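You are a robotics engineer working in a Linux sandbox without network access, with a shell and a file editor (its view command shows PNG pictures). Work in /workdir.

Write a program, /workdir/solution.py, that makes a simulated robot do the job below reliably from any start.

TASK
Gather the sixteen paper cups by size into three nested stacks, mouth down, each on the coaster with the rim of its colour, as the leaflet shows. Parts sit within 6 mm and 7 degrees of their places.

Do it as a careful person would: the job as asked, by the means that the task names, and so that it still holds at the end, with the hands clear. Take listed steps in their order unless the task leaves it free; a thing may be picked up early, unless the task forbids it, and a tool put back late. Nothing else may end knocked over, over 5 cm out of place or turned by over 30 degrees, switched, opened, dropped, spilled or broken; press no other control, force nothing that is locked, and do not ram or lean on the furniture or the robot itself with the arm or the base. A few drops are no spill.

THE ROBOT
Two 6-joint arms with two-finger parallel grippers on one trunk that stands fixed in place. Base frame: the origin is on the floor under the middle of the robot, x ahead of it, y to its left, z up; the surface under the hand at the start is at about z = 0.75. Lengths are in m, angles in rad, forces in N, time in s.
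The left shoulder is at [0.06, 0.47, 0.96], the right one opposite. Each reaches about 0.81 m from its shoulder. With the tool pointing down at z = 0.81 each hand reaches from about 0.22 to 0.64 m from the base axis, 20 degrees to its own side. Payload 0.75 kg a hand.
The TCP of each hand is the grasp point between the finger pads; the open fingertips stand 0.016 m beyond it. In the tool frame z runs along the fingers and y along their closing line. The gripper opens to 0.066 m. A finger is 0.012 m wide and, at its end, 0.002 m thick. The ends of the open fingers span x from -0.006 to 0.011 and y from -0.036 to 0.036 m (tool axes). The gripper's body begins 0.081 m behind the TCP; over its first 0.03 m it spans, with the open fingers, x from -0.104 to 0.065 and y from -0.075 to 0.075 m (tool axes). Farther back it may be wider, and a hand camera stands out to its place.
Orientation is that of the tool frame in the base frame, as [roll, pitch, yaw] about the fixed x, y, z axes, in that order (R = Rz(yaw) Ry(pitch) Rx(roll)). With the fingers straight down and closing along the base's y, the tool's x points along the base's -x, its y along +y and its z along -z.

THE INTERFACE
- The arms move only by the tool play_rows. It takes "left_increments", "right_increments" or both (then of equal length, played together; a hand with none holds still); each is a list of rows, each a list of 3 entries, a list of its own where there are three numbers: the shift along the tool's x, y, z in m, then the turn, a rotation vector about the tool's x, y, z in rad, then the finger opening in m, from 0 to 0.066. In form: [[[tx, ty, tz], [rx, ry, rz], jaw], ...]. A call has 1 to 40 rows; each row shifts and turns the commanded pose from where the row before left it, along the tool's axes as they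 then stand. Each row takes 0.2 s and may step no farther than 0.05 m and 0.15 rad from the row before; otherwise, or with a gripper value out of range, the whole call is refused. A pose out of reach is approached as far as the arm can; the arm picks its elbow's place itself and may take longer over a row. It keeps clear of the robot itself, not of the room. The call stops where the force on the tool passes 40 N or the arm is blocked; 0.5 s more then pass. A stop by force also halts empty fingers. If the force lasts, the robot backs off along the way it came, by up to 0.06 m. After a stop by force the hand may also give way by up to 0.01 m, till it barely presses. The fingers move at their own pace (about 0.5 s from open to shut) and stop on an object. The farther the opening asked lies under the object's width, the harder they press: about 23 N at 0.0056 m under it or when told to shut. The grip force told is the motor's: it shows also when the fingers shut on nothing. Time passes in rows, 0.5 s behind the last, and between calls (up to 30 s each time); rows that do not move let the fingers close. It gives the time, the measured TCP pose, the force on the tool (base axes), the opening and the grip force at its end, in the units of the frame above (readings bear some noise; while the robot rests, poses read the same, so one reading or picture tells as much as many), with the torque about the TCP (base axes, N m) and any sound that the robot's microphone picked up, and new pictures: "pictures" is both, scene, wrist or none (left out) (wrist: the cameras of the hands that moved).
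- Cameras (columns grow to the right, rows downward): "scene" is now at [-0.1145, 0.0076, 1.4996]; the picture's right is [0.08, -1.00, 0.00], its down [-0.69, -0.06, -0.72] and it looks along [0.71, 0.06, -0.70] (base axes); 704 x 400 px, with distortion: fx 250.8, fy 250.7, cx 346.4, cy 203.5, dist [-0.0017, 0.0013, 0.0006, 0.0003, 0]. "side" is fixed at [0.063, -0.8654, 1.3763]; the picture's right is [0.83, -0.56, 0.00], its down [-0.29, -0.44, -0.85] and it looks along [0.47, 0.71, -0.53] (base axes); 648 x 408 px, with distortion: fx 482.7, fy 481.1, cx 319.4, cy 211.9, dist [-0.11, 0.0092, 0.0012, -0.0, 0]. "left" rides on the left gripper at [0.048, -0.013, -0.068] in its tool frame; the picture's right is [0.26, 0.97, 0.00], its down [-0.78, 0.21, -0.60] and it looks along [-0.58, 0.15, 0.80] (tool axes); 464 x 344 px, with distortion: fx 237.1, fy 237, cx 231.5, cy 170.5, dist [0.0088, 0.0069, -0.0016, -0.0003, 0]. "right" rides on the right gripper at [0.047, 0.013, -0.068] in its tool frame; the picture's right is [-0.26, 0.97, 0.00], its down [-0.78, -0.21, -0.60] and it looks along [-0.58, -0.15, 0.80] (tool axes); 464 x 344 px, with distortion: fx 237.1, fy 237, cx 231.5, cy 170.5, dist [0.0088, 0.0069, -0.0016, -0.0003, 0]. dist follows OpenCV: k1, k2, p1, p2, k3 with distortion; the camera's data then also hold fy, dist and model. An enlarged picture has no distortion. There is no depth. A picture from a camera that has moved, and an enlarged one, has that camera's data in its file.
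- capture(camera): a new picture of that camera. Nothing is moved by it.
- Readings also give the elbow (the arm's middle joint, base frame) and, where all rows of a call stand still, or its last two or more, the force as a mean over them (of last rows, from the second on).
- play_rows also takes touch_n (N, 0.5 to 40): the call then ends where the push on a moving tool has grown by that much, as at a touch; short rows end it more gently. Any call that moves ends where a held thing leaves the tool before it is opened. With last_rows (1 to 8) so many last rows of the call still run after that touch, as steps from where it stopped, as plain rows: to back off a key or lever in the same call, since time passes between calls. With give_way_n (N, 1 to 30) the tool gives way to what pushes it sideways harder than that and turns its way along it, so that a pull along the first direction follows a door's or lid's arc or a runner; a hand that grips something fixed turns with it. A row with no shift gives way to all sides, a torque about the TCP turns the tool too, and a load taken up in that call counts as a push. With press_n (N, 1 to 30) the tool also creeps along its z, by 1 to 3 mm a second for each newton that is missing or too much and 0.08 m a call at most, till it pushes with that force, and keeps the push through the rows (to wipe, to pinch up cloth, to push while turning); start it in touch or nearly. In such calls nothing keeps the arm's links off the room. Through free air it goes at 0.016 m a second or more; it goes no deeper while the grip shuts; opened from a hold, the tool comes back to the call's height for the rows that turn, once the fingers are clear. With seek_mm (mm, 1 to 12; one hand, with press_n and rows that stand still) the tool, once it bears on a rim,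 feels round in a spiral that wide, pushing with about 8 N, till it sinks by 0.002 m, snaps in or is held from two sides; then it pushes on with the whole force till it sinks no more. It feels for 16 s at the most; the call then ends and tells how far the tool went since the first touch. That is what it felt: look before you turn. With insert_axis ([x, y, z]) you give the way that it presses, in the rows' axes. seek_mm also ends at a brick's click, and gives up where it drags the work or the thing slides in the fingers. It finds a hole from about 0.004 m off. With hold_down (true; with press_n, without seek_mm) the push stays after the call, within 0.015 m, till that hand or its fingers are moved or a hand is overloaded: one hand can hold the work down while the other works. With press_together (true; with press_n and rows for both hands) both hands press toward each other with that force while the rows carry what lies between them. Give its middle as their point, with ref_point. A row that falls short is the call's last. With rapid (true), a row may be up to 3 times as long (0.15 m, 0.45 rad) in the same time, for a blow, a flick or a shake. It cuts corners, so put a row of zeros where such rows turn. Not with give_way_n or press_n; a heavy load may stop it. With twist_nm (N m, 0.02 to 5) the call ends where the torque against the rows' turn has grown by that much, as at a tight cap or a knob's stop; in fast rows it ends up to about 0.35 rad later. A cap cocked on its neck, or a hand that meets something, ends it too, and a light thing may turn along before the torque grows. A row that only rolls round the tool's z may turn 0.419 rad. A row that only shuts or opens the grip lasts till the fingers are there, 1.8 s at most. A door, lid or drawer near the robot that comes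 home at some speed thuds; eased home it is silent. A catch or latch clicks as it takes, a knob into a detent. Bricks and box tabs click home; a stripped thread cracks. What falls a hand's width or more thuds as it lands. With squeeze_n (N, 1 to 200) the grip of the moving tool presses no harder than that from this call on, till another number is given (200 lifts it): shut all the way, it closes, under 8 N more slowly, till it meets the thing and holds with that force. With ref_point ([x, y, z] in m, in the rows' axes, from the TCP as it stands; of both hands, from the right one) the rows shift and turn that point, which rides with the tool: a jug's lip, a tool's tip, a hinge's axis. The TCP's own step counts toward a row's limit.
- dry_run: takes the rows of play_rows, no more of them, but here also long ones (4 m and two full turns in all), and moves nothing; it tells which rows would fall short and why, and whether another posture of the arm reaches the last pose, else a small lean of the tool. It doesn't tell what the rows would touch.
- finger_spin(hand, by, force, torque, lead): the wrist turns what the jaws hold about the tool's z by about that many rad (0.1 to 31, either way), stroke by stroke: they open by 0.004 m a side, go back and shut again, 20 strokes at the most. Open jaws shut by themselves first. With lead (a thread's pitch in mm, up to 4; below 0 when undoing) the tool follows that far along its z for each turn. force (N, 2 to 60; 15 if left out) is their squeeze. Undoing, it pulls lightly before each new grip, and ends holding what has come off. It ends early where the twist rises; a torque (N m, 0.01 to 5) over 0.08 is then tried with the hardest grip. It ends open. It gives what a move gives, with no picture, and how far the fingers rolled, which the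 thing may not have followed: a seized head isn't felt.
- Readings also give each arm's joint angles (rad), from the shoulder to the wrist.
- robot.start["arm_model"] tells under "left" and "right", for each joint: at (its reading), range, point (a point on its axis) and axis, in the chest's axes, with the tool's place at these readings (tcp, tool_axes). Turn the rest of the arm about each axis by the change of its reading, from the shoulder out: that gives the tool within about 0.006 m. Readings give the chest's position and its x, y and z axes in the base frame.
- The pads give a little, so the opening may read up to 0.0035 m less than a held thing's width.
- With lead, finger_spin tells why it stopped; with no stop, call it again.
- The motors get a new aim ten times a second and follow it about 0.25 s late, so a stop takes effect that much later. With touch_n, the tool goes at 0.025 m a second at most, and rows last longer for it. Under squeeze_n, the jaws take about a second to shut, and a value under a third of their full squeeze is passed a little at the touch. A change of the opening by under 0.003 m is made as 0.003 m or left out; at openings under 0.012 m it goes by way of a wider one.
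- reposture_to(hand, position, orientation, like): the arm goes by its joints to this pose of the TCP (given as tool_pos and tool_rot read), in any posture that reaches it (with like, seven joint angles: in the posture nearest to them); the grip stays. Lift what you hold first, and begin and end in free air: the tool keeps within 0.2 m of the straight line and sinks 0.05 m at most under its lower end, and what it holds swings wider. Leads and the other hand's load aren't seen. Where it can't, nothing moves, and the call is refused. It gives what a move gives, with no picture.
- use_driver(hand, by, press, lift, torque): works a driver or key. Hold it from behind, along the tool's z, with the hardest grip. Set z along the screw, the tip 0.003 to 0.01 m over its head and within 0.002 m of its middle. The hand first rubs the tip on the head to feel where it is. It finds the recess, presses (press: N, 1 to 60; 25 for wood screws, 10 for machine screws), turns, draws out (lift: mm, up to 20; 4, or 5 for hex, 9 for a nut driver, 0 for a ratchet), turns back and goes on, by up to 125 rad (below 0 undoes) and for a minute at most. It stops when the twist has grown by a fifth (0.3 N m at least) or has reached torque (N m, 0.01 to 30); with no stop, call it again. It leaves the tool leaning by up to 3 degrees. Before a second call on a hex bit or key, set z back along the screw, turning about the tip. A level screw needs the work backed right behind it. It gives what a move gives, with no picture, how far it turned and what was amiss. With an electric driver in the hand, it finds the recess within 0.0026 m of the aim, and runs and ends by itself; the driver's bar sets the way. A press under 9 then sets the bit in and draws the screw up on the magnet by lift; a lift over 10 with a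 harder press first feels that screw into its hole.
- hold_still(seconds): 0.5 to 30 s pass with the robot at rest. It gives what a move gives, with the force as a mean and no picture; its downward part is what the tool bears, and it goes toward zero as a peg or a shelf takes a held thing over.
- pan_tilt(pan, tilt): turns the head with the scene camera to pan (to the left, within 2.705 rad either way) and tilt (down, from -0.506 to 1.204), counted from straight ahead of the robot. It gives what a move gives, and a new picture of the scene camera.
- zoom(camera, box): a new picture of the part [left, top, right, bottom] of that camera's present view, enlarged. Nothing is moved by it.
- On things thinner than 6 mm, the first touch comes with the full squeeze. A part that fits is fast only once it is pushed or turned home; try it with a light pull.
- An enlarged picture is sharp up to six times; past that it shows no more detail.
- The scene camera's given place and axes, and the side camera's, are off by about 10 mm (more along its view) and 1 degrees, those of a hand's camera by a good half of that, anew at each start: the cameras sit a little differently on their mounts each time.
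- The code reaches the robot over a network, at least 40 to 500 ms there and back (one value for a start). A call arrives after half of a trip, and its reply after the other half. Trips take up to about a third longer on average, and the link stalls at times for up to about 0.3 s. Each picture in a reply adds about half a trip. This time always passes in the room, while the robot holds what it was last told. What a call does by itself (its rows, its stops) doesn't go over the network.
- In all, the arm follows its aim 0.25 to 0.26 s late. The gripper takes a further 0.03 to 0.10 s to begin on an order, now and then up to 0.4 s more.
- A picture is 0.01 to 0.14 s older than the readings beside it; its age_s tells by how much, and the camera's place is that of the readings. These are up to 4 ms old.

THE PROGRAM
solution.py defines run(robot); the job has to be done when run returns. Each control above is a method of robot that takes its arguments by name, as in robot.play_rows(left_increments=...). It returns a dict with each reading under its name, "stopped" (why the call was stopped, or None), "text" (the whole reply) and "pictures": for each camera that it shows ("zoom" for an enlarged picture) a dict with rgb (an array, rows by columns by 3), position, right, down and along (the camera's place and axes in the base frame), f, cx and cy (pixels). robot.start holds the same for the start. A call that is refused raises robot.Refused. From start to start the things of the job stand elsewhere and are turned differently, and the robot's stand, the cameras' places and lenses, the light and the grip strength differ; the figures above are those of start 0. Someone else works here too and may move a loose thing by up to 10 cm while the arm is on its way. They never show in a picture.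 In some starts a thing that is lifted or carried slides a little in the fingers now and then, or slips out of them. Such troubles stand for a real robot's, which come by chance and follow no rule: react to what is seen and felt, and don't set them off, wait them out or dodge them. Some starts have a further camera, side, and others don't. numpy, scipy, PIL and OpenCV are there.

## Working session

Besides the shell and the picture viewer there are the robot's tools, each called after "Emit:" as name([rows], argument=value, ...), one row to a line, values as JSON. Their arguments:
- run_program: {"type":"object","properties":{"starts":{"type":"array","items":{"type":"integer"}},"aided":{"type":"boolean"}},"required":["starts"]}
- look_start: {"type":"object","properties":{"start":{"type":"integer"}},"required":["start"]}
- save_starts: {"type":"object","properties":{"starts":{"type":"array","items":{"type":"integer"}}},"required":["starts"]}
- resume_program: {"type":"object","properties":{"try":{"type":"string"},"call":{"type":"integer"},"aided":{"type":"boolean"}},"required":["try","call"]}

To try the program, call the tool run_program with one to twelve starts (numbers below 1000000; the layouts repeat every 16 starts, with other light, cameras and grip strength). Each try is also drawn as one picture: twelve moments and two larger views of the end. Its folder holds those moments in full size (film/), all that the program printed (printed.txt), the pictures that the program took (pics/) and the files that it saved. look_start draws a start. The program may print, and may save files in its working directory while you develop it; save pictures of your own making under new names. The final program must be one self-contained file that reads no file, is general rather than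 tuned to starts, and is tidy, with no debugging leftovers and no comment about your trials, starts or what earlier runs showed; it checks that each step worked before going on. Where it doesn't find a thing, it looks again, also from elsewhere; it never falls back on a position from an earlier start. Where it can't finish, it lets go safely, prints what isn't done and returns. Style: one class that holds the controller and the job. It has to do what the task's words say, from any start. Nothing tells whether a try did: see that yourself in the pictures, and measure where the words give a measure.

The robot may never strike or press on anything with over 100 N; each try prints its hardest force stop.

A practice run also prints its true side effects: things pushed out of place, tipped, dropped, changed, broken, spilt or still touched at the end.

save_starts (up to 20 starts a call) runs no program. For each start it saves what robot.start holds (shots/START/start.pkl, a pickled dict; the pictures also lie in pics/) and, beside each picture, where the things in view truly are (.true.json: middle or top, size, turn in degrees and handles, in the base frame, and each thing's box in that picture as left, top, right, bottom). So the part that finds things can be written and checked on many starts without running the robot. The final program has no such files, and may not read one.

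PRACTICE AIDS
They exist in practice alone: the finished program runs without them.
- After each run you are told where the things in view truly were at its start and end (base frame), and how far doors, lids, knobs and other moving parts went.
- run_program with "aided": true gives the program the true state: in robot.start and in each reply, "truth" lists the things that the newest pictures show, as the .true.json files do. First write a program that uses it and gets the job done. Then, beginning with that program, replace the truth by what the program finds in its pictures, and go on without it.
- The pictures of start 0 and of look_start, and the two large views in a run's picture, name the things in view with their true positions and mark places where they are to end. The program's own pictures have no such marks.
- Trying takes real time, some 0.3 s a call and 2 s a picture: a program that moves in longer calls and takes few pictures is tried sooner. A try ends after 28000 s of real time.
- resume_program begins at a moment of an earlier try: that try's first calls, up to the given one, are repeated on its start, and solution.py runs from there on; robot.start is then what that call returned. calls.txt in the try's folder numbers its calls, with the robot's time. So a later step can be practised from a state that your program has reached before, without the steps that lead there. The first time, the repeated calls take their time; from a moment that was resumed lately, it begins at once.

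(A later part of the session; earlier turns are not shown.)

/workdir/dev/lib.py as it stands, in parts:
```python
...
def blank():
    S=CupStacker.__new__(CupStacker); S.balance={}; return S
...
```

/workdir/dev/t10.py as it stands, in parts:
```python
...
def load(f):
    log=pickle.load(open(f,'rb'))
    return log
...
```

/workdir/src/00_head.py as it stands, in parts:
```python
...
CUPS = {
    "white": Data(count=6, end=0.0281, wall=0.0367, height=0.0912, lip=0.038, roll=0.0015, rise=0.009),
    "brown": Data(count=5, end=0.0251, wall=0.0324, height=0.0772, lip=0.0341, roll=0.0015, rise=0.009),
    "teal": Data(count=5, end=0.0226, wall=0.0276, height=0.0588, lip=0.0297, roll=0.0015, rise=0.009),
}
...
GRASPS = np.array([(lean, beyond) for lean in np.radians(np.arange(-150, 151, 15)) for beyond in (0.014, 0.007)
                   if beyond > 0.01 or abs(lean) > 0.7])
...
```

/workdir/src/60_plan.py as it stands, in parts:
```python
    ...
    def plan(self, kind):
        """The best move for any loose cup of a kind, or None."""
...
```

```bash
cd /workdir && cat src/60_plan.py dev/t17.py dev/rec.py dev/x6.py dev/lib.py dev/mont.py dev/t12.py
```

```text
    # ---------------------------------------------------------------- choosing grasps

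    @staticmethod
    def cup_frame(cup):
        """A resting cup's own frame: at its closed end, z towards its mouth, y level."""
        across = unit(np.cross([-np.sin(cup.yaw), np.cos(cup.yaw), 0], cup.axis))
        return frame(np.c_[across, np.cross(cup.axis, across), cup.axis], cup.end)

    @staticmethod
    def holds(kind):
        """The tool's poses in a cup's frame for all the grasps, which take it near its closed end."""
        lean, beyond = GRASPS.T
        depth = (0.011 if kind == "white" else 0.014) + ramp(abs(lean), 0.3, 1.9) * (0.011 if kind == "white" else 0.015)
        return frame(about(1, lean), np.outer(depth, UP)) @ frame(np.eye(3), np.outer(beyond - TIP, UP))

    @staticmethod
    def opening(kind, hold):
        """How wide the fingers open for a hold: fully where they pass the cup's lip."""
        return np.where(hold[..., 2, 2] < -0.35, OPEN, min(OPEN, 2 * CUPS[kind].end + 0.014))

    @staticmethod
    def backed(pose, distance):
        """Tool poses drawn back along the fingers."""
        return moved(pose, -distance * pose[..., :3, 2])

    def grasp_costs(self, arm, cup, holds, others, lift):
        """For each hold and each spin about a resting cup's axis, the tool's pose and how risky it is."""
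        spins = LYING_SPINS if cup.state == "side" else STANDING_SPINS
        poses = self.cup_frame(cup) @ frame(about(2, spins), np.zeros(3)) @ holds[:, None]
        costs = np.full(poses.shape[:2], np.inf)
        jaws = np.broadcast_to(self.opening(cup.kind, holds)[:, None], costs.shape)
        possible = (poses[..., 2, 2] < -0.2) & self.inverse(arm, moved(poses, -0.03 * unit(cup.end - arm.shoulder)))[1]
        for jaw in np.unique(jaws[possible]):
            usable = possible & (jaws == jaw)
            chosen = poses[usable]
            q, room = self.joints_for(arm, np.stack([chosen, self.backed(chosen, APPROACH / 2), self.backed(chosen, APPROACH),
                                                     moved(chosen, lift / 2 * UP), moved(chosen, lift * UP)]))
            swing, room = abs(q - q[0]).max((0, 2)), room.min(0)
            reached = (room > 0.03) & (swing < 1.0)
            usable[usable] = reached
            if not reached.any():
                continue
            q, chosen = q[:, reached], chosen[reached]
            clear = self.arm_clearance(arm, q.reshape(-1, 6), others, jaw, False).reshape(len(q), -1).min(0)
            balls = self.hand_balls(jaw)
            balls = balls[balls[:, 2] < -0.015]
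            own = (self.cup_distance(cup, carry(chosen, balls[:, :3])) - balls[:, 3]).min(-1)
            cost = (4 * ramp(clear, 0.022, 0.002) ** 2 + 2 * ramp(own, 0.004, 0.0) + ramp(room[reached], 0.25, 0.03)
                    + swing[reached] + 0.5 * (1 + chosen[:, 2, 2]) + 2 * abs(chosen[:, 2, 1]) + 0.08 * abs(q[0][:, [3, 5]]).sum(1))
            costs[usable] = np.where((clear > 0.003) & (own > 0), cost, np.inf)
        return poses, costs

    # ---------------------------------------------------------------- planning a cup's way

    def seat(self, kind):
        """A cup where the next one of its kind is to stand, and from how high it has to come down."""
        size, stack = CUPS[kind], self.stacks[kind]
        if stack:
            seat = self.new_cup(kind, "down", stack[-1].end[:2], floor=stack[-1].floor + size.rise)
        else:
            seat = self.new_cup(kind, "down", self.coaster(self.tray, kind), floor=TABLE + TRAY.cork)
        seat.lift, seat.drop, seat.risk = (size.height + 0.008, 0.01, 0) if stack else (0.035, 0.002, 0)
        return seat

    def spots(self, kind, others, lying):
        """Cups as they could be put down on the free parts of the table."""
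        grid = np.stack(np.meshgrid(np.arange(0.27, 0.67, 0.01), np.arange(-0.6, 0.5, 0.01)), -1).reshape(-1, 2)
        cells = ((grid - self.clutter.corner[:2]) / self.clutter.cell).T
        edge = ndimage.map_coordinates(self.clutter.free, cells, order=1)
        points = np.c_[grid, np.full(len(grid), TABLE + 0.01)]
        room = np.minimum.reduce([edge - 0.005, self.tray_distance(points)]
                                 + [self.cup_distance(cup, points + [[[0, 0, 0]], [[0, 0, 0.025]]]).min(0) for cup in others])
        patch = np.floor((grid - grid[0]) / 0.1 + 1e-6) @ [1, 10]
        balls, spots = self.cup_balls(kind), []
        for index in (np.argmax(room * (patch == one)) for one in np.unique(patch[room > CUPS[kind].lip + 0.012])):
            options = [("down", 0)] + [("side", yaw) for yaw in STANDING_SPINS[::2] if lying and edge[index] > 0.075]
            for state, yaw in options:
                spot = self.new_cup(kind, state, grid[index], yaw)
                points = carry(self.cup_frame(spot), balls[:, :3])
                clear = min(self.clearance(points, balls[:, 3], others, ground=False),
                            self.tray_distance(np.c_[points[:, :2], np.full(len(points), TABLE)]).min() - 0.005)
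                spot.lift, spot.drop, spot.risk = 0.05, 0.002, 0.7 * (state == "side") + ramp(clear, 0.035, 0.01)
                if clear > 0.01:
                    spots.append(spot)
        return spots

    def hold_costs(self, cup, others, lift):
        """For each arm and each grasp in turn, how risky it is to take a resting cup, or to leave it so."""
        near = [other for other in others if length(other.place - cup.place) < 0.35]
        holds, shallow = self.holds(cup.kind), 0.3 * (GRASPS[:, 1] < 0.01)
        return np.concatenate([self.grasp_costs(arm, cup, holds, near, lift)[1].min(1) + shallow for arm in self.arms])

    def route(self, cup, relay):
        """The first move of a cup's safest way to its stack, with up to two stops on the table if relay is set."""
        others, seat = [other for other in self.loose if other is not cup], self.seat(cup.kind)
        stacks = {kind: stack[-1:] + stack[:-1][:1] for kind, stack in self.stacks.items()}
        others += [other for kind in CUPS if kind != cup.kind for other in stacks[kind]]
        first = self.hold_costs(cup, others + stacks[cup.kind], 0.05)
        for place, choice in self.failed:
            first[choice] += 2 * (length(place - cup.place) < 0.03)
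        spots = self.spots(cup.kind, others + stacks[cup.kind], cup.state != "down") if relay and np.isfinite(first).any() else []
        stops = [seat] + spots
        costs = np.array([self.hold_costs(seat, others, seat.lift)]
                         + [self.hold_costs(spot, others + stacks[cup.kind], spot.lift) for spot in spots])
        steps = (costs[:, None] + costs).min(2) + MOVE
        risks = np.array([stop.risk for stop in stops])
        left = np.r_[0, np.full(len(spots), np.inf)]
        for _ in range(2):
            left = np.minimum(left, (steps + risks + left).min(1))
        totals = first + costs + (risks + left)[:, None]
        stop, choice = np.unravel_index(totals.argmin(), totals.shape)
        return Data(cost=totals.min(), cup=cup, arm=self.arms[choice // len(GRASPS)], choice=choice,
                    hold=self.holds(cup.kind)[choice % len(GRASPS)], target=stops[stop], final=stop == 0)

    def full_stack(self, kind):
        """The lowest and the highest cup of a finished stack."""
        size, place = CUPS[kind], self.coaster(self.tray, kind)
        return [self.new_cup(kind, "down", place, floor=TABLE + TRAY.cork + n * size.rise) for n in (0, size.count - 1)]

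    def urgency(self, cup):
        """How much riskier it gets to take a cup once the stack of its kind has grown."""
        others = [other for other in self.all_cups() if other is not cup]
        now = self.hold_costs(cup, others, 0.05).min()
        later = self.hold_costs(cup, [other for other in others if other.kind != cup.kind] + self.full_stack(cup.kind), 0.05).min()
        return min(later, 8) - min(now, 8)

    def plan(self, kind):
        """The best move for any loose cup of a kind, or None."""
        cups = [cup for cup in self.loose if cup.kind == kind]
        urgent = [cup for cup in cups if len(cups) > 1 and self.urgency(cup) > 0.5]
        for group, relay, most in ((urgent, False, MOVE + 1), (urgent, True, np.inf), (cups, False, MOVE + 1), (cups, True, np.inf)):
            best = min((self.route(cup, relay) for cup in group), key=lambda move: move.cost, default=None)
            if best and best.cost < most:
                return best
        return None
exec(open('/workdir/dev/lib.py').read())
for n in map(int,sys.argv[1:]):
    S=blank(); S.__dict__.update(pickle.load(open(f'runs/011_start{n}/state.pkl','rb'))); S.failed=[]
    S.clutter=pickle.load(open(f'dev/clutter{n}.pkl','rb'))
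    print('start',n)
    for kind in CUPS:
        for _ in range(15):
            if not any(c.kind==kind for c in S.loose): break
            t=time.time(); m=S.plan(kind)
            if m is None: print('  STUCK',[(c.state,c.place) for c in S.loose if c.kind==kind]); break
            print(f'  {kind} {m.cup.state} {m.cup.place.round(2)} {m.arm.name} lean {np.degrees(LEANS[m.choice%len(LEANS)]):.0f} cost {m.cost:.2f} ->','seat' if m.final else f'{m.target.state} {m.target.place.round(2)} {np.degrees(m.target.yaw):.0f}',f'{time.time()-t:.1f}s')
            S.loose=[c for c in S.loose if c is not m.cup]
            (S.stacks[kind] if m.final else S.loose).append(m.target)


import pickle, time, traceback
np.set_printoptions(precision=4, suppress=True, linewidth=200)
def dump(S,name='state.pkl'):
    def plain(o):
        if isinstance(o,Data): return Data(**{k:plain(v) for k,v in vars(o).items() if k not in ('colour','covered')})
        if isinstance(o,list): return [plain(x) for x in o]
        if isinstance(o,dict): return {k:plain(v) for k,v in o.items()}
        return o
    pickle.dump(plain({k:v for k,v in vars(S).items() if k not in ('robot','reply') and not callable(v)}),open(name,'wb'))
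def draw(S,view,cups,k=1.5,label=True,edges=()):
    im=cv2.resize(np.clip(view.rgb[...,::-1],0,255).astype('u1'),None,fx=k,fy=k,interpolation=cv2.INTER_CUBIC)
    for e in [S.visible(view,c,cups) for c in cups]+list(edges):
        if len(e.points):
            for p in S.project(view,e.points): cv2.circle(im,tuple(int(round(v*16)) for v in (p+0.5)*k-0.5),14,(0,0,255),-1,cv2.LINE_AA,4)
    return im
def run(robot):
    S=CupStacker(robot); t=time.time()
    views=S.prepare()
    print(len(S.loose),' '.join(f'{c.kind[0]}{c.state[0]}{c.score:.2f}' for c in S.loose),round(time.time()-t),[len(a.shots) for a in S.arms])
    dump(S)
import glob, pickle, time, sys
sys.path.insert(0,'/workdir/dev')
from mont import mont
exec(''.join(open(f).read() for f in sorted(glob.glob('/workdir/src/*.py'))))
np.set_printoptions(precision=4, suppress=True, linewidth=170)
def blank():
    S=CupStacker.__new__(CupStacker); S.balance={}; return S
def draw(S,view,cups,k=1.5,label=True,edges=()):
    im=cv2.resize(np.clip(view.rgb[...,::-1],0,255).astype('u1'),None,fx=k,fy=k,interpolation=cv2.INTER_CUBIC)
    for e in [S.visible(view,c,cups) for c in cups]+list(edges):
        for p in S.project(view,e.points): cv2.circle(im,tuple(int(round(v*16)) for v in (p+0.5)*k-0.5),14,(0,0,255),-1,cv2.LINE_AA,4)
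    for c in cups:
        if label: cv2.putText(im,f'{c.score:.2f}',tuple(int(v) for v in S.project(view,c.end if c.kind!='tray' else np.r_[c.place,0.75])*k-[15,-5]),0,0.45,(255,0,0),1)
    return im
import sys, cv2, numpy as np
def mont(ims,cols,out,w=None):
    ims=[cv2.imread(i) if isinstance(i,str) else i for i in ims]
    if w: ims=[cv2.resize(i,(w,int(i.shape[0]*w/i.shape[1])),interpolation=cv2.INTER_AREA if w<i.shape[1] else cv2.INTER_CUBIC) for i in ims]
    H=max(i.shape[0] for i in ims); W=max(i.shape[1] for i in ims)
    rows=-(-len(ims)//cols); M=np.zeros((rows*H,cols*W,3),'u1')
    for k,i in enumerate(ims): M[k//cols*H:k//cols*H+i.shape[0],k%cols*W:k%cols*W+i.shape[1]]=i
    cv2.imwrite(out,M)
if __name__=='__main__':
    mont(sys.argv[3:],int(sys.argv[1]),'pics/m.png',int(sys.argv[2]) or None)
exec(open('/workdir/dev/lib.py').read())
def topmap(S,k=6):
    c=S.clutter; h=c.solid.sum(2)
    im=cv2.applyColorMap(np.clip(h*8,0,255).astype('u1'),cv2.COLORMAP_JET); im[h==0]=90; im[(h==0)&(c.free>0)]=200
    im=cv2.resize(im[::-1,::-1],None,fx=k,fy=k,interpolation=cv2.INTER_NEAREST)
    def px(p): return (int((h.shape[1]-0.5-(p[1]-c.corner[1])/c.cell)*k),int((h.shape[0]-0.5-(p[0]-c.corner[0])/c.cell)*k))
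    col=dict(white=(255,255,255),brown=(30,80,140),teal=(140,140,0))
    for cup in S.all_cups():
        z=CUPS[cup.kind]
        cv2.circle(im,px(cup.end),int(z.end/c.cell*k),col[cup.kind],1); cv2.circle(im,px(cup.end+cup.axis*z.height),int(z.lip/c.cell*k),col[cup.kind],2)
    for kind in CUPS: cv2.circle(im,px(S.coaster(S.tray,kind)),int(COASTERS[kind].outer/c.cell*k),(0,0,0),1)
    return im
if len(sys.argv)>1:
    ims=[]
    for f in sys.argv[1:]:
        S=blank(); S.__dict__.update(pickle.load(open(f,'rb'))); ims.append(topmap(S,5))
    mont(ims,2,'pics/m.png')
```

```bash
cd /workdir && cat > dev/t17.py <<'EOF'
exec(open('/workdir/dev/lib.py').read())
for n in map(int,sys.argv[1:]):
    S=blank(); S.__dict__.update(pickle.load(open(f'runs/{"012" if n<8 else "013"}_start{n}/state.pkl','rb'))); S.failed=[]
    print('start',n,flush=True)
    for kind in CUPS:
        for _ in range(15):
            if not any(c.kind==kind for c in S.loose): break
            t=time.time(); m=S.plan(kind)
            if m is None: print('  STUCK',[(c.state,c.place) for c in S.loose if c.kind==kind]); break
            g=GRASPS[m.choice%len(GRASPS)]
            print(f'  {kind} {m.cup.state} {m.cup.place.round(2)} {m.arm.name} lean {np.degrees(g[0]):.0f}/{g[1]*1000:.0f} cost {m.cost:.2f} ->','seat' if m.final else f'{m.target.state} {m.target.place.round(2)} {np.degrees(m.target.yaw):.0f}',f'{time.time()-t:.1f}s',flush=True)
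            S.loose=[c for c in S.loose if c is not m.cup]
            (S.stacks[kind] if m.final else S.loose).append(m.target)
EOF
export OMP_NUM_THREADS=1 OPENBLAS_NUM_THREADS=1
(python dev/t17.py 0 1 2 3 4 5 6 7 > /tmp/pl_a.txt 2>&1 &) ; timeout 560 python dev/t17.py 8 9 10 11 12 13 14 15 > /tmp/pl_b.txt 2>&1; sleep 5; grep -c . /tmp/pl_a.txt /tmp/pl_b.txt; head -70 /tmp/pl_a.txt; grep -h -E "start|STUCK|Error" /tmp/pl_a.txt /tmp/pl_b.txt
```

```text
/tmp/pl_a.txt:176
/tmp/pl_b.txt:177
start 0
  white down [ 0.66 -0.36] right lean -15/14 cost 0.41 -> seat 0.9s
  white down [0.49 0.09] left lean -30/14 cost 0.58 -> seat 0.8s
  white down [ 0.36 -0.42] right lean -15/14 cost 0.62 -> seat 0.6s
  white down [0.34 0.18] left lean -30/14 cost 0.79 -> seat 0.5s
  white down [ 0.64 -0.06] right lean -45/14 cost 1.45 -> seat 0.3s
  white side [ 0.36 -0.16] right lean 75/14 cost 1.82 -> seat 0.1s
  brown down [0.33 0.07] right lean -15/14 cost 0.29 -> seat 0.8s
  brown down [ 0.5  -0.38] right lean 0/14 cost 0.39 -> seat 0.5s
  brown down [0.62 0.18] left lean -15/14 cost 2.44 -> down [0.36 0.08] 0 21.6s
  brown down [0.36 0.08] right lean -30/14 cost 0.56 -> seat 0.5s
  brown up [ 0.52 -0.49] right lean -135/14 cost 4.11 -> side [ 0.54 -0.4 ] 300 19.7s
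  brown side [ 0.54 -0.4 ] right lean -60/14 cost 1.06 -> seat 0.2s
  brown side [ 0.66 -0.21] right lean -135/14 cost 4.66 -> side [ 0.54 -0.4 ] 300 9.2s
  brown side [ 0.54 -0.4 ] right lean -60/14 cost 1.03 -> seat 0.1s
  teal down [ 0.68 -0.47] right lean -15/14 cost 0.32 -> seat 0.8s
  teal down [ 0.39 -0.05] right lean -15/14 cost 0.36 -> seat 0.7s
  teal down [ 0.33 -0.29] right lean 0/14 cost 0.39 -> seat 0.3s
  teal down [0.47 0.19] left lean 0/14 cost 2.10 -> down [0.36 0.06] 0 8.2s
  teal down [0.36 0.06] right lean -15/14 cost 0.35 -> seat 0.2s
  teal side [0.61 0.08] left lean -105/7 cost 6.38 -> side [0.36 0.1 ] 90 7.0s
  teal side [0.36 0.1 ] right lean 60/14 cost 0.95 -> seat 0.0s
start 1
  white down [ 0.65 -0.32] right lean -15/14 cost 0.33 -> seat 0.6s
  white down [ 0.36 -0.43] right lean -15/14 cost 0.63 -> seat 0.5s
  white down [0.49 0.11] left lean -30/14 cost 0.64 -> seat 0.4s
  white down [0.35 0.18] left lean -30/14 cost 0.77 -> seat 0.3s
  white down [ 0.62 -0.04] right lean -45/14 cost 1.55 -> seat 0.2s
  white side [ 0.36 -0.14] right lean 75/14 cost 1.99 -> seat 0.1s
  brown side [ 0.62 -0.16] right lean -120/14 cost 4.12 -> side [ 0.36 -0.18] 150 5.7s
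  brown down [0.34 0.06] right lean -15/14 cost 0.29 -> seat 0.5s
  brown down [ 0.48 -0.34] right lean 0/14 cost 0.40 -> seat 0.4s
  brown side [ 0.36 -0.18] right lean -75/14 cost 1.19 -> seat 0.3s
  brown down [0.6  0.22] left lean -15/14 cost 2.33 -> down [0.36 0.09] 0 7.5s
  brown down [0.36 0.09] right lean -15/14 cost 0.53 -> seat 0.2s
  brown up [ 0.51 -0.47] right lean -135/14 cost 4.11 -> side [ 0.37 -0.19] 150 7.3s
  brown side [ 0.37 -0.19] right lean -60/14 cost 1.03 -> seat 0.0s
  teal down [ 0.37 -0.03] right lean 0/14 cost 0.29 -> seat 0.5s
  teal down [ 0.36 -0.3 ] right lean 0/14 cost 0.39 -> seat 0.3s
  teal down [ 0.7  -0.44] right lean -15/14 cost 0.62 -> seat 0.2s
  teal down [0.47 0.22] left lean 0/14 cost 2.16 -> down [0.36 0.08] 0 8.4s
  teal down [0.36 0.08] right lean -15/14 cost 0.41 -> seat 0.2s
  teal side [0.65 0.1 ] left lean 75/7 cost 7.03 -> side [ 0.35 -0.1 ] 300 7.0s
  teal side [ 0.35 -0.1 ] right lean -75/14 cost 1.09 -> seat 0.0s
start 2
  white down [ 0.59 -0.37] right lean -15/14 cost 0.28 -> seat 0.6s
  white down [0.46 0.09] left lean -30/14 cost 0.58 -> seat 0.5s
  white down [ 0.31 -0.46] right lean -15/14 cost 0.66 -> seat 0.4s
  white down [0.31 0.18] left lean -30/14 cost 0.78 -> seat 0.3s
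  white down [ 0.61 -0.06] right lean -45/14 cost 1.45 -> seat 0.2s
  white side [ 0.32 -0.16] right lean 105/14 cost 3.76 -> side [ 0.32 -0.17] 150 4.4s
  white side [ 0.32 -0.17] right lean -60/14 cost 1.04 -> seat 0.0s
  brown down [0.34 0.07] right lean -15/14 cost 0.32 -> seat 0.5s
  brown down [ 0.44 -0.37] right lean 0/14 cost 0.40 -> seat 0.3s
  brown down [0.58 0.18] left lean -15/14 cost 2.38 -> down [0.37 0.09] 0 11.7s
  brown down [0.37 0.09] right lean -30/14 cost 0.58 -> seat 0.3s
  brown up [ 0.45 -0.49] right lean -135/14 cost 4.12 -> side [ 0.55 -0.4 ] 270 10.6s
  brown side [ 0.55 -0.4 ] right lean -75/14 cost 1.13 -> seat 0.1s
  brown side [ 0.61 -0.21] right lean -120/14 cost 4.27 -> side [ 0.54 -0.41] 270 5.2s
  brown side [ 0.54 -0.41] right lean -60/14 cost 1.02 -> seat 0.0s
  teal down [ 0.3  -0.04] right lean 0/14 cost 0.32 -> seat 0.5s
  teal down [ 0.32 -0.3 ] right lean 0/14 cost 0.38 -> seat 0.3s
  teal down [ 0.7  -0.38] right lean -30/14 cost 0.85 -> seat 0.2s
  teal down [0.44 0.2 ] left lean 0/14 cost 2.07 -> down [ 0.32 -0.01] 0 7.2s
  teal down [ 0.32 -0.01] right lean 0/14 cost 0.33 -> seat 0.2s
  teal side [0.61 0.08] left lean -105/7 cost 8.47 -> side [0.33 0.09] 90 5.9s
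  teal side [0.33 0.09] right lean 60/14 cost 0.95 -> seat 0.0s
start 3
  white down [0.61 0.05] left lean -45/14 cost 1.01 -> seat 0.3s
  white down [0.48 0.21] left lean -15/14 cost 0.45 -> seat 0.5s
start 0
start 1
start 2
start 3
start 4
start 5
start 6
start 7
start 8
start 9
start 10
start 11
start 12
start 13
start 14
start 15
```

View /workdir/start0/pics/000_scene.png

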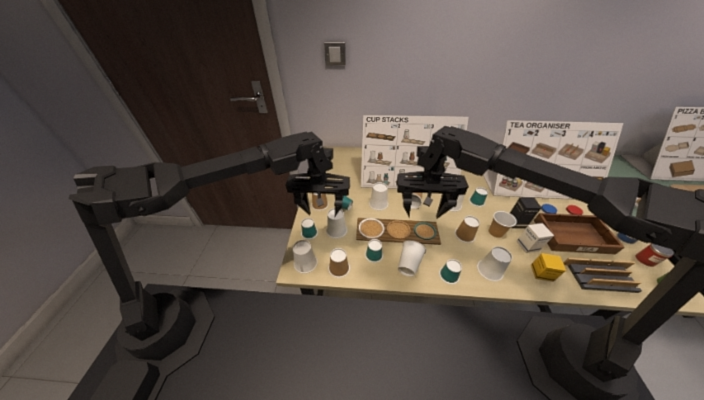

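```bash
cd /workdir && cat /tmp/pl_a.txt /tmp/pl_b.txt | grep -E "start|side \[.*lean|up \[" | grep -v "cost [01]\.\(0\|1\|9\)" | cut -c1-100; cat dev/x4.py
```

```text
start 0
  white side [ 0.36 -0.16] right lean 75/14 cost 1.82 -> seat 0.1s
  brown up [ 0.52 -0.49] right lean -135/14 cost 4.11 -> side [ 0.54 -0.4 ] 300 19.7s
  brown side [ 0.66 -0.21] right lean -135/14 cost 4.66 -> side [ 0.54 -0.4 ] 300 9.2s
  teal side [0.61 0.08] left lean -105/7 cost 6.38 -> side [0.36 0.1 ] 90 7.0s
start 1
  brown side [ 0.62 -0.16] right lean -120/14 cost 4.12 -> side [ 0.36 -0.18] 150 5.7s
  brown up [ 0.51 -0.47] right lean -135/14 cost 4.11 -> side [ 0.37 -0.19] 150 7.3s
  teal side [0.65 0.1 ] left lean 75/7 cost 7.03 -> side [ 0.35 -0.1 ] 300 7.0s
start 2
  white side [ 0.32 -0.16] right lean 105/14 cost 3.76 -> side [ 0.32 -0.17] 150 4.4s
  brown up [ 0.45 -0.49] right lean -135/14 cost 4.12 -> side [ 0.55 -0.4 ] 270 10.6s
  brown side [ 0.61 -0.21] right lean -120/14 cost 4.27 -> side [ 0.54 -0.41] 270 5.2s
  teal side [0.61 0.08] left lean -105/7 cost 8.47 -> side [0.33 0.09] 90 5.9s
start 3
  white side [ 0.34 -0.05] right lean 105/14 cost 3.77 -> side [ 0.34 -0.05] 150 4.8s
  brown up [ 0.48 -0.35] right lean -135/14 cost 4.19 -> side [ 0.47 -0.31] 270 13.2s
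  brown side [ 0.61 -0.09] right lean -135/14 cost 5.35 -> side [ 0.47 -0.31] 270 6.3s
  teal side [0.6  0.17] left lean 105/7 cost 5.11 -> side [0.34 0.09] 90 7.0s
start 4
  white side [ 0.34 -0.05] right lean -105/14 cost 3.69 -> side [ 0.34 -0.1 ] 270 4.7s
  brown up [ 0.51 -0.37] right lean -135/14 cost 4.39 -> side [ 0.46 -0.3 ] 300 13.9s
  brown side [ 0.62 -0.1 ] right lean -135/14 cost 5.80 -> side [ 0.46 -0.3 ] 120 6.7s
  teal side [0.6  0.18] left lean -105/7 cost 5.01 -> side [0.34 0.  ] 90 6.8s
start 5
  white side [ 0.35 -0.16] right lean 105/14 cost 3.75 -> side [ 0.34 -0.17] 150 5.2s
  brown side [ 0.61 -0.2 ] right lean -120/14 cost 4.49 -> side [ 0.34 -0.17] 150 5.6s
  brown side [ 0.34 -0.17] right lean -75/14 cost 1.58 -> seat 0.3s
  brown up [ 0.5  -0.47] right lean -135/14 cost 4.10 -> side [ 0.45 -0.4 ] 270 5.3s
  teal side [0.62 0.09] left lean -105/7 cost 6.42 -> side [0.36 0.1 ] 90 6.0s
start 6
  white side [ 0.34 -0.01] left lean 105/14 cost 3.77 -> side [0.36 0.32] 270 4.8s
  brown up [ 0.53 -0.31] right lean -135/14 cost 4.19 -> side [ 0.47 -0.25] 300 14.8s
  brown side [ 0.63 -0.03] right lean -135/7 cost 8.41 -> side [ 0.47 -0.25] 300 7.3s
  teal side [0.59 0.24] left lean 90/14 cost 4.10 -> side [0.33 0.11] 90 6.9s
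start 7
  white side [ 0.36 -0.15] right lean 75/14 cost 1.47 -> seat 0.1s
  brown side [ 0.63 -0.23] right lean -120/14 cost 4.14 -> side [ 0.37 -0.16] 300 17.1s
  brown up [ 0.51 -0.47] right lean -135/14 cost 4.39 -> side [ 0.36 -0.4 ] 300 8.8s
  brown side [ 0.36 -0.4 ] right lean -75/14 cost 1.20 -> seat 0.1s
  teal side [0.64 0.07] left lean -105/7 cost 8.54 -> side [0.37 0.09] 90 9.0s
start 8
  white side [ 0.35 -0.15] right lean 75/14 cost 2.99 -> seat 8.6s
  brown side [ 0.6  -0.19] right lean -120/14 cost 4.19 -> side [ 0.35 -0.14] 120 20.0s
  brown up [ 0.49 -0.44] right lean -135/14 cost 4.25 -> side [ 0.35 -0.14] 120 7.7s
  teal side [0.62 0.11] left lean -120/7 cost 5.93 -> side [0.36 0.09] 90 7.3s
start 9
  white side [ 0.37 -0.15] right lean 75/14 cost 1.24 -> seat 0.1s
  brown side [ 0.63 -0.18] right lean -120/14 cost 3.83 -> side [ 0.56 -0.36] 300 14.3s
  brown up [ 0.52 -0.48] right lean -135/14 cost 4.21 -> side [ 0.36 -0.17] 300 6.5s
  teal side [0.62 0.09] left lean -105/7 cost 6.72 -> side [0.37 0.09] 90 6.8s
start 10
  white side [ 0.33 -0.17] right lean -105/14 cost 3.77 -> side [ 0.33 -0.22] 180 4.1s
  brown side [ 0.6  -0.19] right lean -120/14 cost 4.58 -> side [ 0.33 -0.2 ] 150 4.5s
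  brown side [ 0.33 -0.2 ] right lean -75/14 cost 1.20 -> seat 0.2s
  brown up [ 0.5  -0.46] right lean -135/14 cost 4.18 -> side [ 0.55 -0.4 ] 270 5.2s
  teal side [0.6  0.05] left lean -120/7 cost 7.23 -> side [0.35 0.09] 90 6.0s
start 11
  white side [0.35 0.  ] left lean 75/14 cost 3.33 -> seat 5.6s
  brown up [ 0.5 -0.3] right lean -135/14 cost 4.30 -> side [ 0.48 -0.25] 150 13.6s
  brown side [ 0.48 -0.25] right lean -75/14 cost 1.21 -> seat 0.1s
  brown side [ 0.61 -0.05] right lean -135/14 cost 5.96 -> side [ 0.48 -0.25] 150 6.5s
  brown side [ 0.48 -0.25] right lean -75/14 cost 1.20 -> seat 0.0s
  teal side [0.61 0.23] left lean -105/14 cost 4.80 -> side [0.35 0.  ] 90 6.6s
start 12
  white side [ 0.33 -0.07] right lean 105/14 cost 3.80 -> side [ 0.33 -0.07] 150 5.2s
  brown up [ 0.49 -0.39] right lean -135/14 cost 4.17 -> side [ 0.47 -0.3 ] 300 12.3s
  brown side [ 0.6 -0.1] right lean -120/7 cost 5.98 -> side [ 0.44 -0.32] 270 5.7s
  teal side [0.59 0.16] left lean 90/14 cost 4.76 -> side [0.33 0.08] 90 6.5s
start 13
  white side [ 0.36 -0.07] left lean 75/14 cost 1.34 -> seat 0.1s
  brown up [ 0.51 -0.4 ] right lean -135/14 cost 4.18 -> side [ 0.37 -0.1 ] 300 11.2s
  brown side [ 0.65 -0.08] right lean -135/14 cost 6.03 -> side [ 0.37 -0.1 ] 120 5.1s
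  teal side [0.64 0.17] left lean -120/14 cost 4.96 -> side [0.37 0.  ] 90 6.1s
start 14
  white side [ 0.33 -0.18] right lean 105/14 cost 3.81 -> side [ 0.32 -0.19] 150 4.3s
  brown side [ 0.59 -0.19] right lean -120/14 cost 4.22 -> side [ 0.34 -0.21] 150 4.9s
  brown side [ 0.34 -0.21] right lean -60/14 cost 1.50 -> seat 0.2s
  brown up [ 0.47 -0.5 ] right lean -135/14 cost 4.10 -> side [ 0.47 -0.4 ] 300 5.4s
  teal side [0.62 0.06] left lean -105/7 cost 8.67 -> side [ 0.33 -0.01] 90 6.1s
start 15
  white side [ 0.33 -0.15] right lean 105/14 cost 3.76 -> side [ 0.33 -0.17] 150 4.3s
  brown side [ 0.62 -0.21] right lean -120/14 cost 4.01 -> side [ 0.56 -0.37] 300 16.5s
  brown up [ 0.49 -0.48] right lean -135/14 cost 4.19 -> side [ 0.45 -0.4 ] 240 7.6s
  teal side [0.61 0.09] left lean -120/7 cost 7.22 -> side [0.34 0.09] 90 9.2s
def run(robot):
    S=CupStacker(robot); t=time.time()
    S.prepare()
    n=0; log=[]
    for arm,kind,lean in [(0,'white',-30),(0,'white',15),(0,'brown',0),(0,'teal',0),(1,'teal',15),(1,'brown',-45),(1,'white',0),(1,'white',45),(1,'teal',-30),(0,'brown',45)]:
        arm=S.arms[arm]
        best=None; n+=1
        holds=S.hold(kind,np.radians([lean]))
        for c in S.loose:
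            if c.kind!=kind or c.state!='down': continue
            others=[o for o in S.loose if o is not c]
            P,C=S.grasp_costs(arm,c,holds,others,0.06)
            if best is None or C.min()<best[0]: best=(C.min(),c,C[0].argmin())
        if not np.isfinite(best[0]): print('none',kind,lean); continue
        _,c,s1=best
        H=holds[0]
        G=S.cup_frame(c)@frame(about(2,SPINS[s1]),np.zeros(3))@H
        S.travel(arm,S.joints_for(arm,S.backed(G,APPROACH))[0])
        v=S.hand_view(arm)
        c2=S.settle([v],S.snap(v,c,S.loose,0.008),[o for o in S.loose if o is not c],lift=0.003)
        def rec(tag,v,**k):
            z=S.head_zoom(S.extent(c2))
            log.append(Data(n=n,tag=tag,kind=kind,lean=lean,view=Data(**{k:x for k,x in vars(v).items() if k!='colour'}),head=Data(**{k:x for k,x in vars(z).items() if k!='colour'}),tool=S.true_pose(arm),cup=c2,w=S.reply[arm.name+'_gripper_width'],f=S.reply[arm.name+'_gripper_force'],held=arm.held and arm.held.pose,hand=arm.name,**k))
        rec('pre',v)
        G=S.cup_frame(c2)@frame(about(2,SPINS[s1]),np.zeros(3))@H
        S.slide(arm,S.backed(G,0.025)); S.trim(arm,S.backed(G,0.025))
        S.slide(arm,G,0.03); S.trim(arm,G)
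        rec('at',S.hand_view(arm))
        for sq in (2,3,5):
            w=S.grip(arm,0,squeeze_n=sq)
            rec(f'sq{sq}',S.hand_view(arm))
            if sq==3:
                arm.held=Data(kind=kind,pose=np.linalg.inv(S.true_pose(arm))@S.cup_frame(c2))
                G=S.true_pose(arm)
                S.slide(arm,moved(G,0.04*UP)); rec('lifted',S.hand_view(arm))
                S.slide(arm,moved(G,0.002*UP)); arm.held=None
        print(kind,lean,[(l.tag,l.w,l.f) for l in log[-4:]])
        S.grip(arm,OPEN); arm.held=None
        S.slide(arm,S.backed(S.true_pose(arm),APPROACH))
        S.travel(arm,arm.rest)
        z=S.head_zoom(S.extent(c)); t2=S.settle([z],S.snap(z,c,S.loose,0.01),[o for o in S.loose if o is not c])
        S.loose=[t2 if o is c else o for o in S.loose]
    for l in log:
        for v in (l.view,l.head): v.rgb=np.clip(v.rgb+0.5,0,255).astype('u1'); v.covered=v.covered.astype('u1')
    pickle.dump(log,open('log.pkl','wb'))
```

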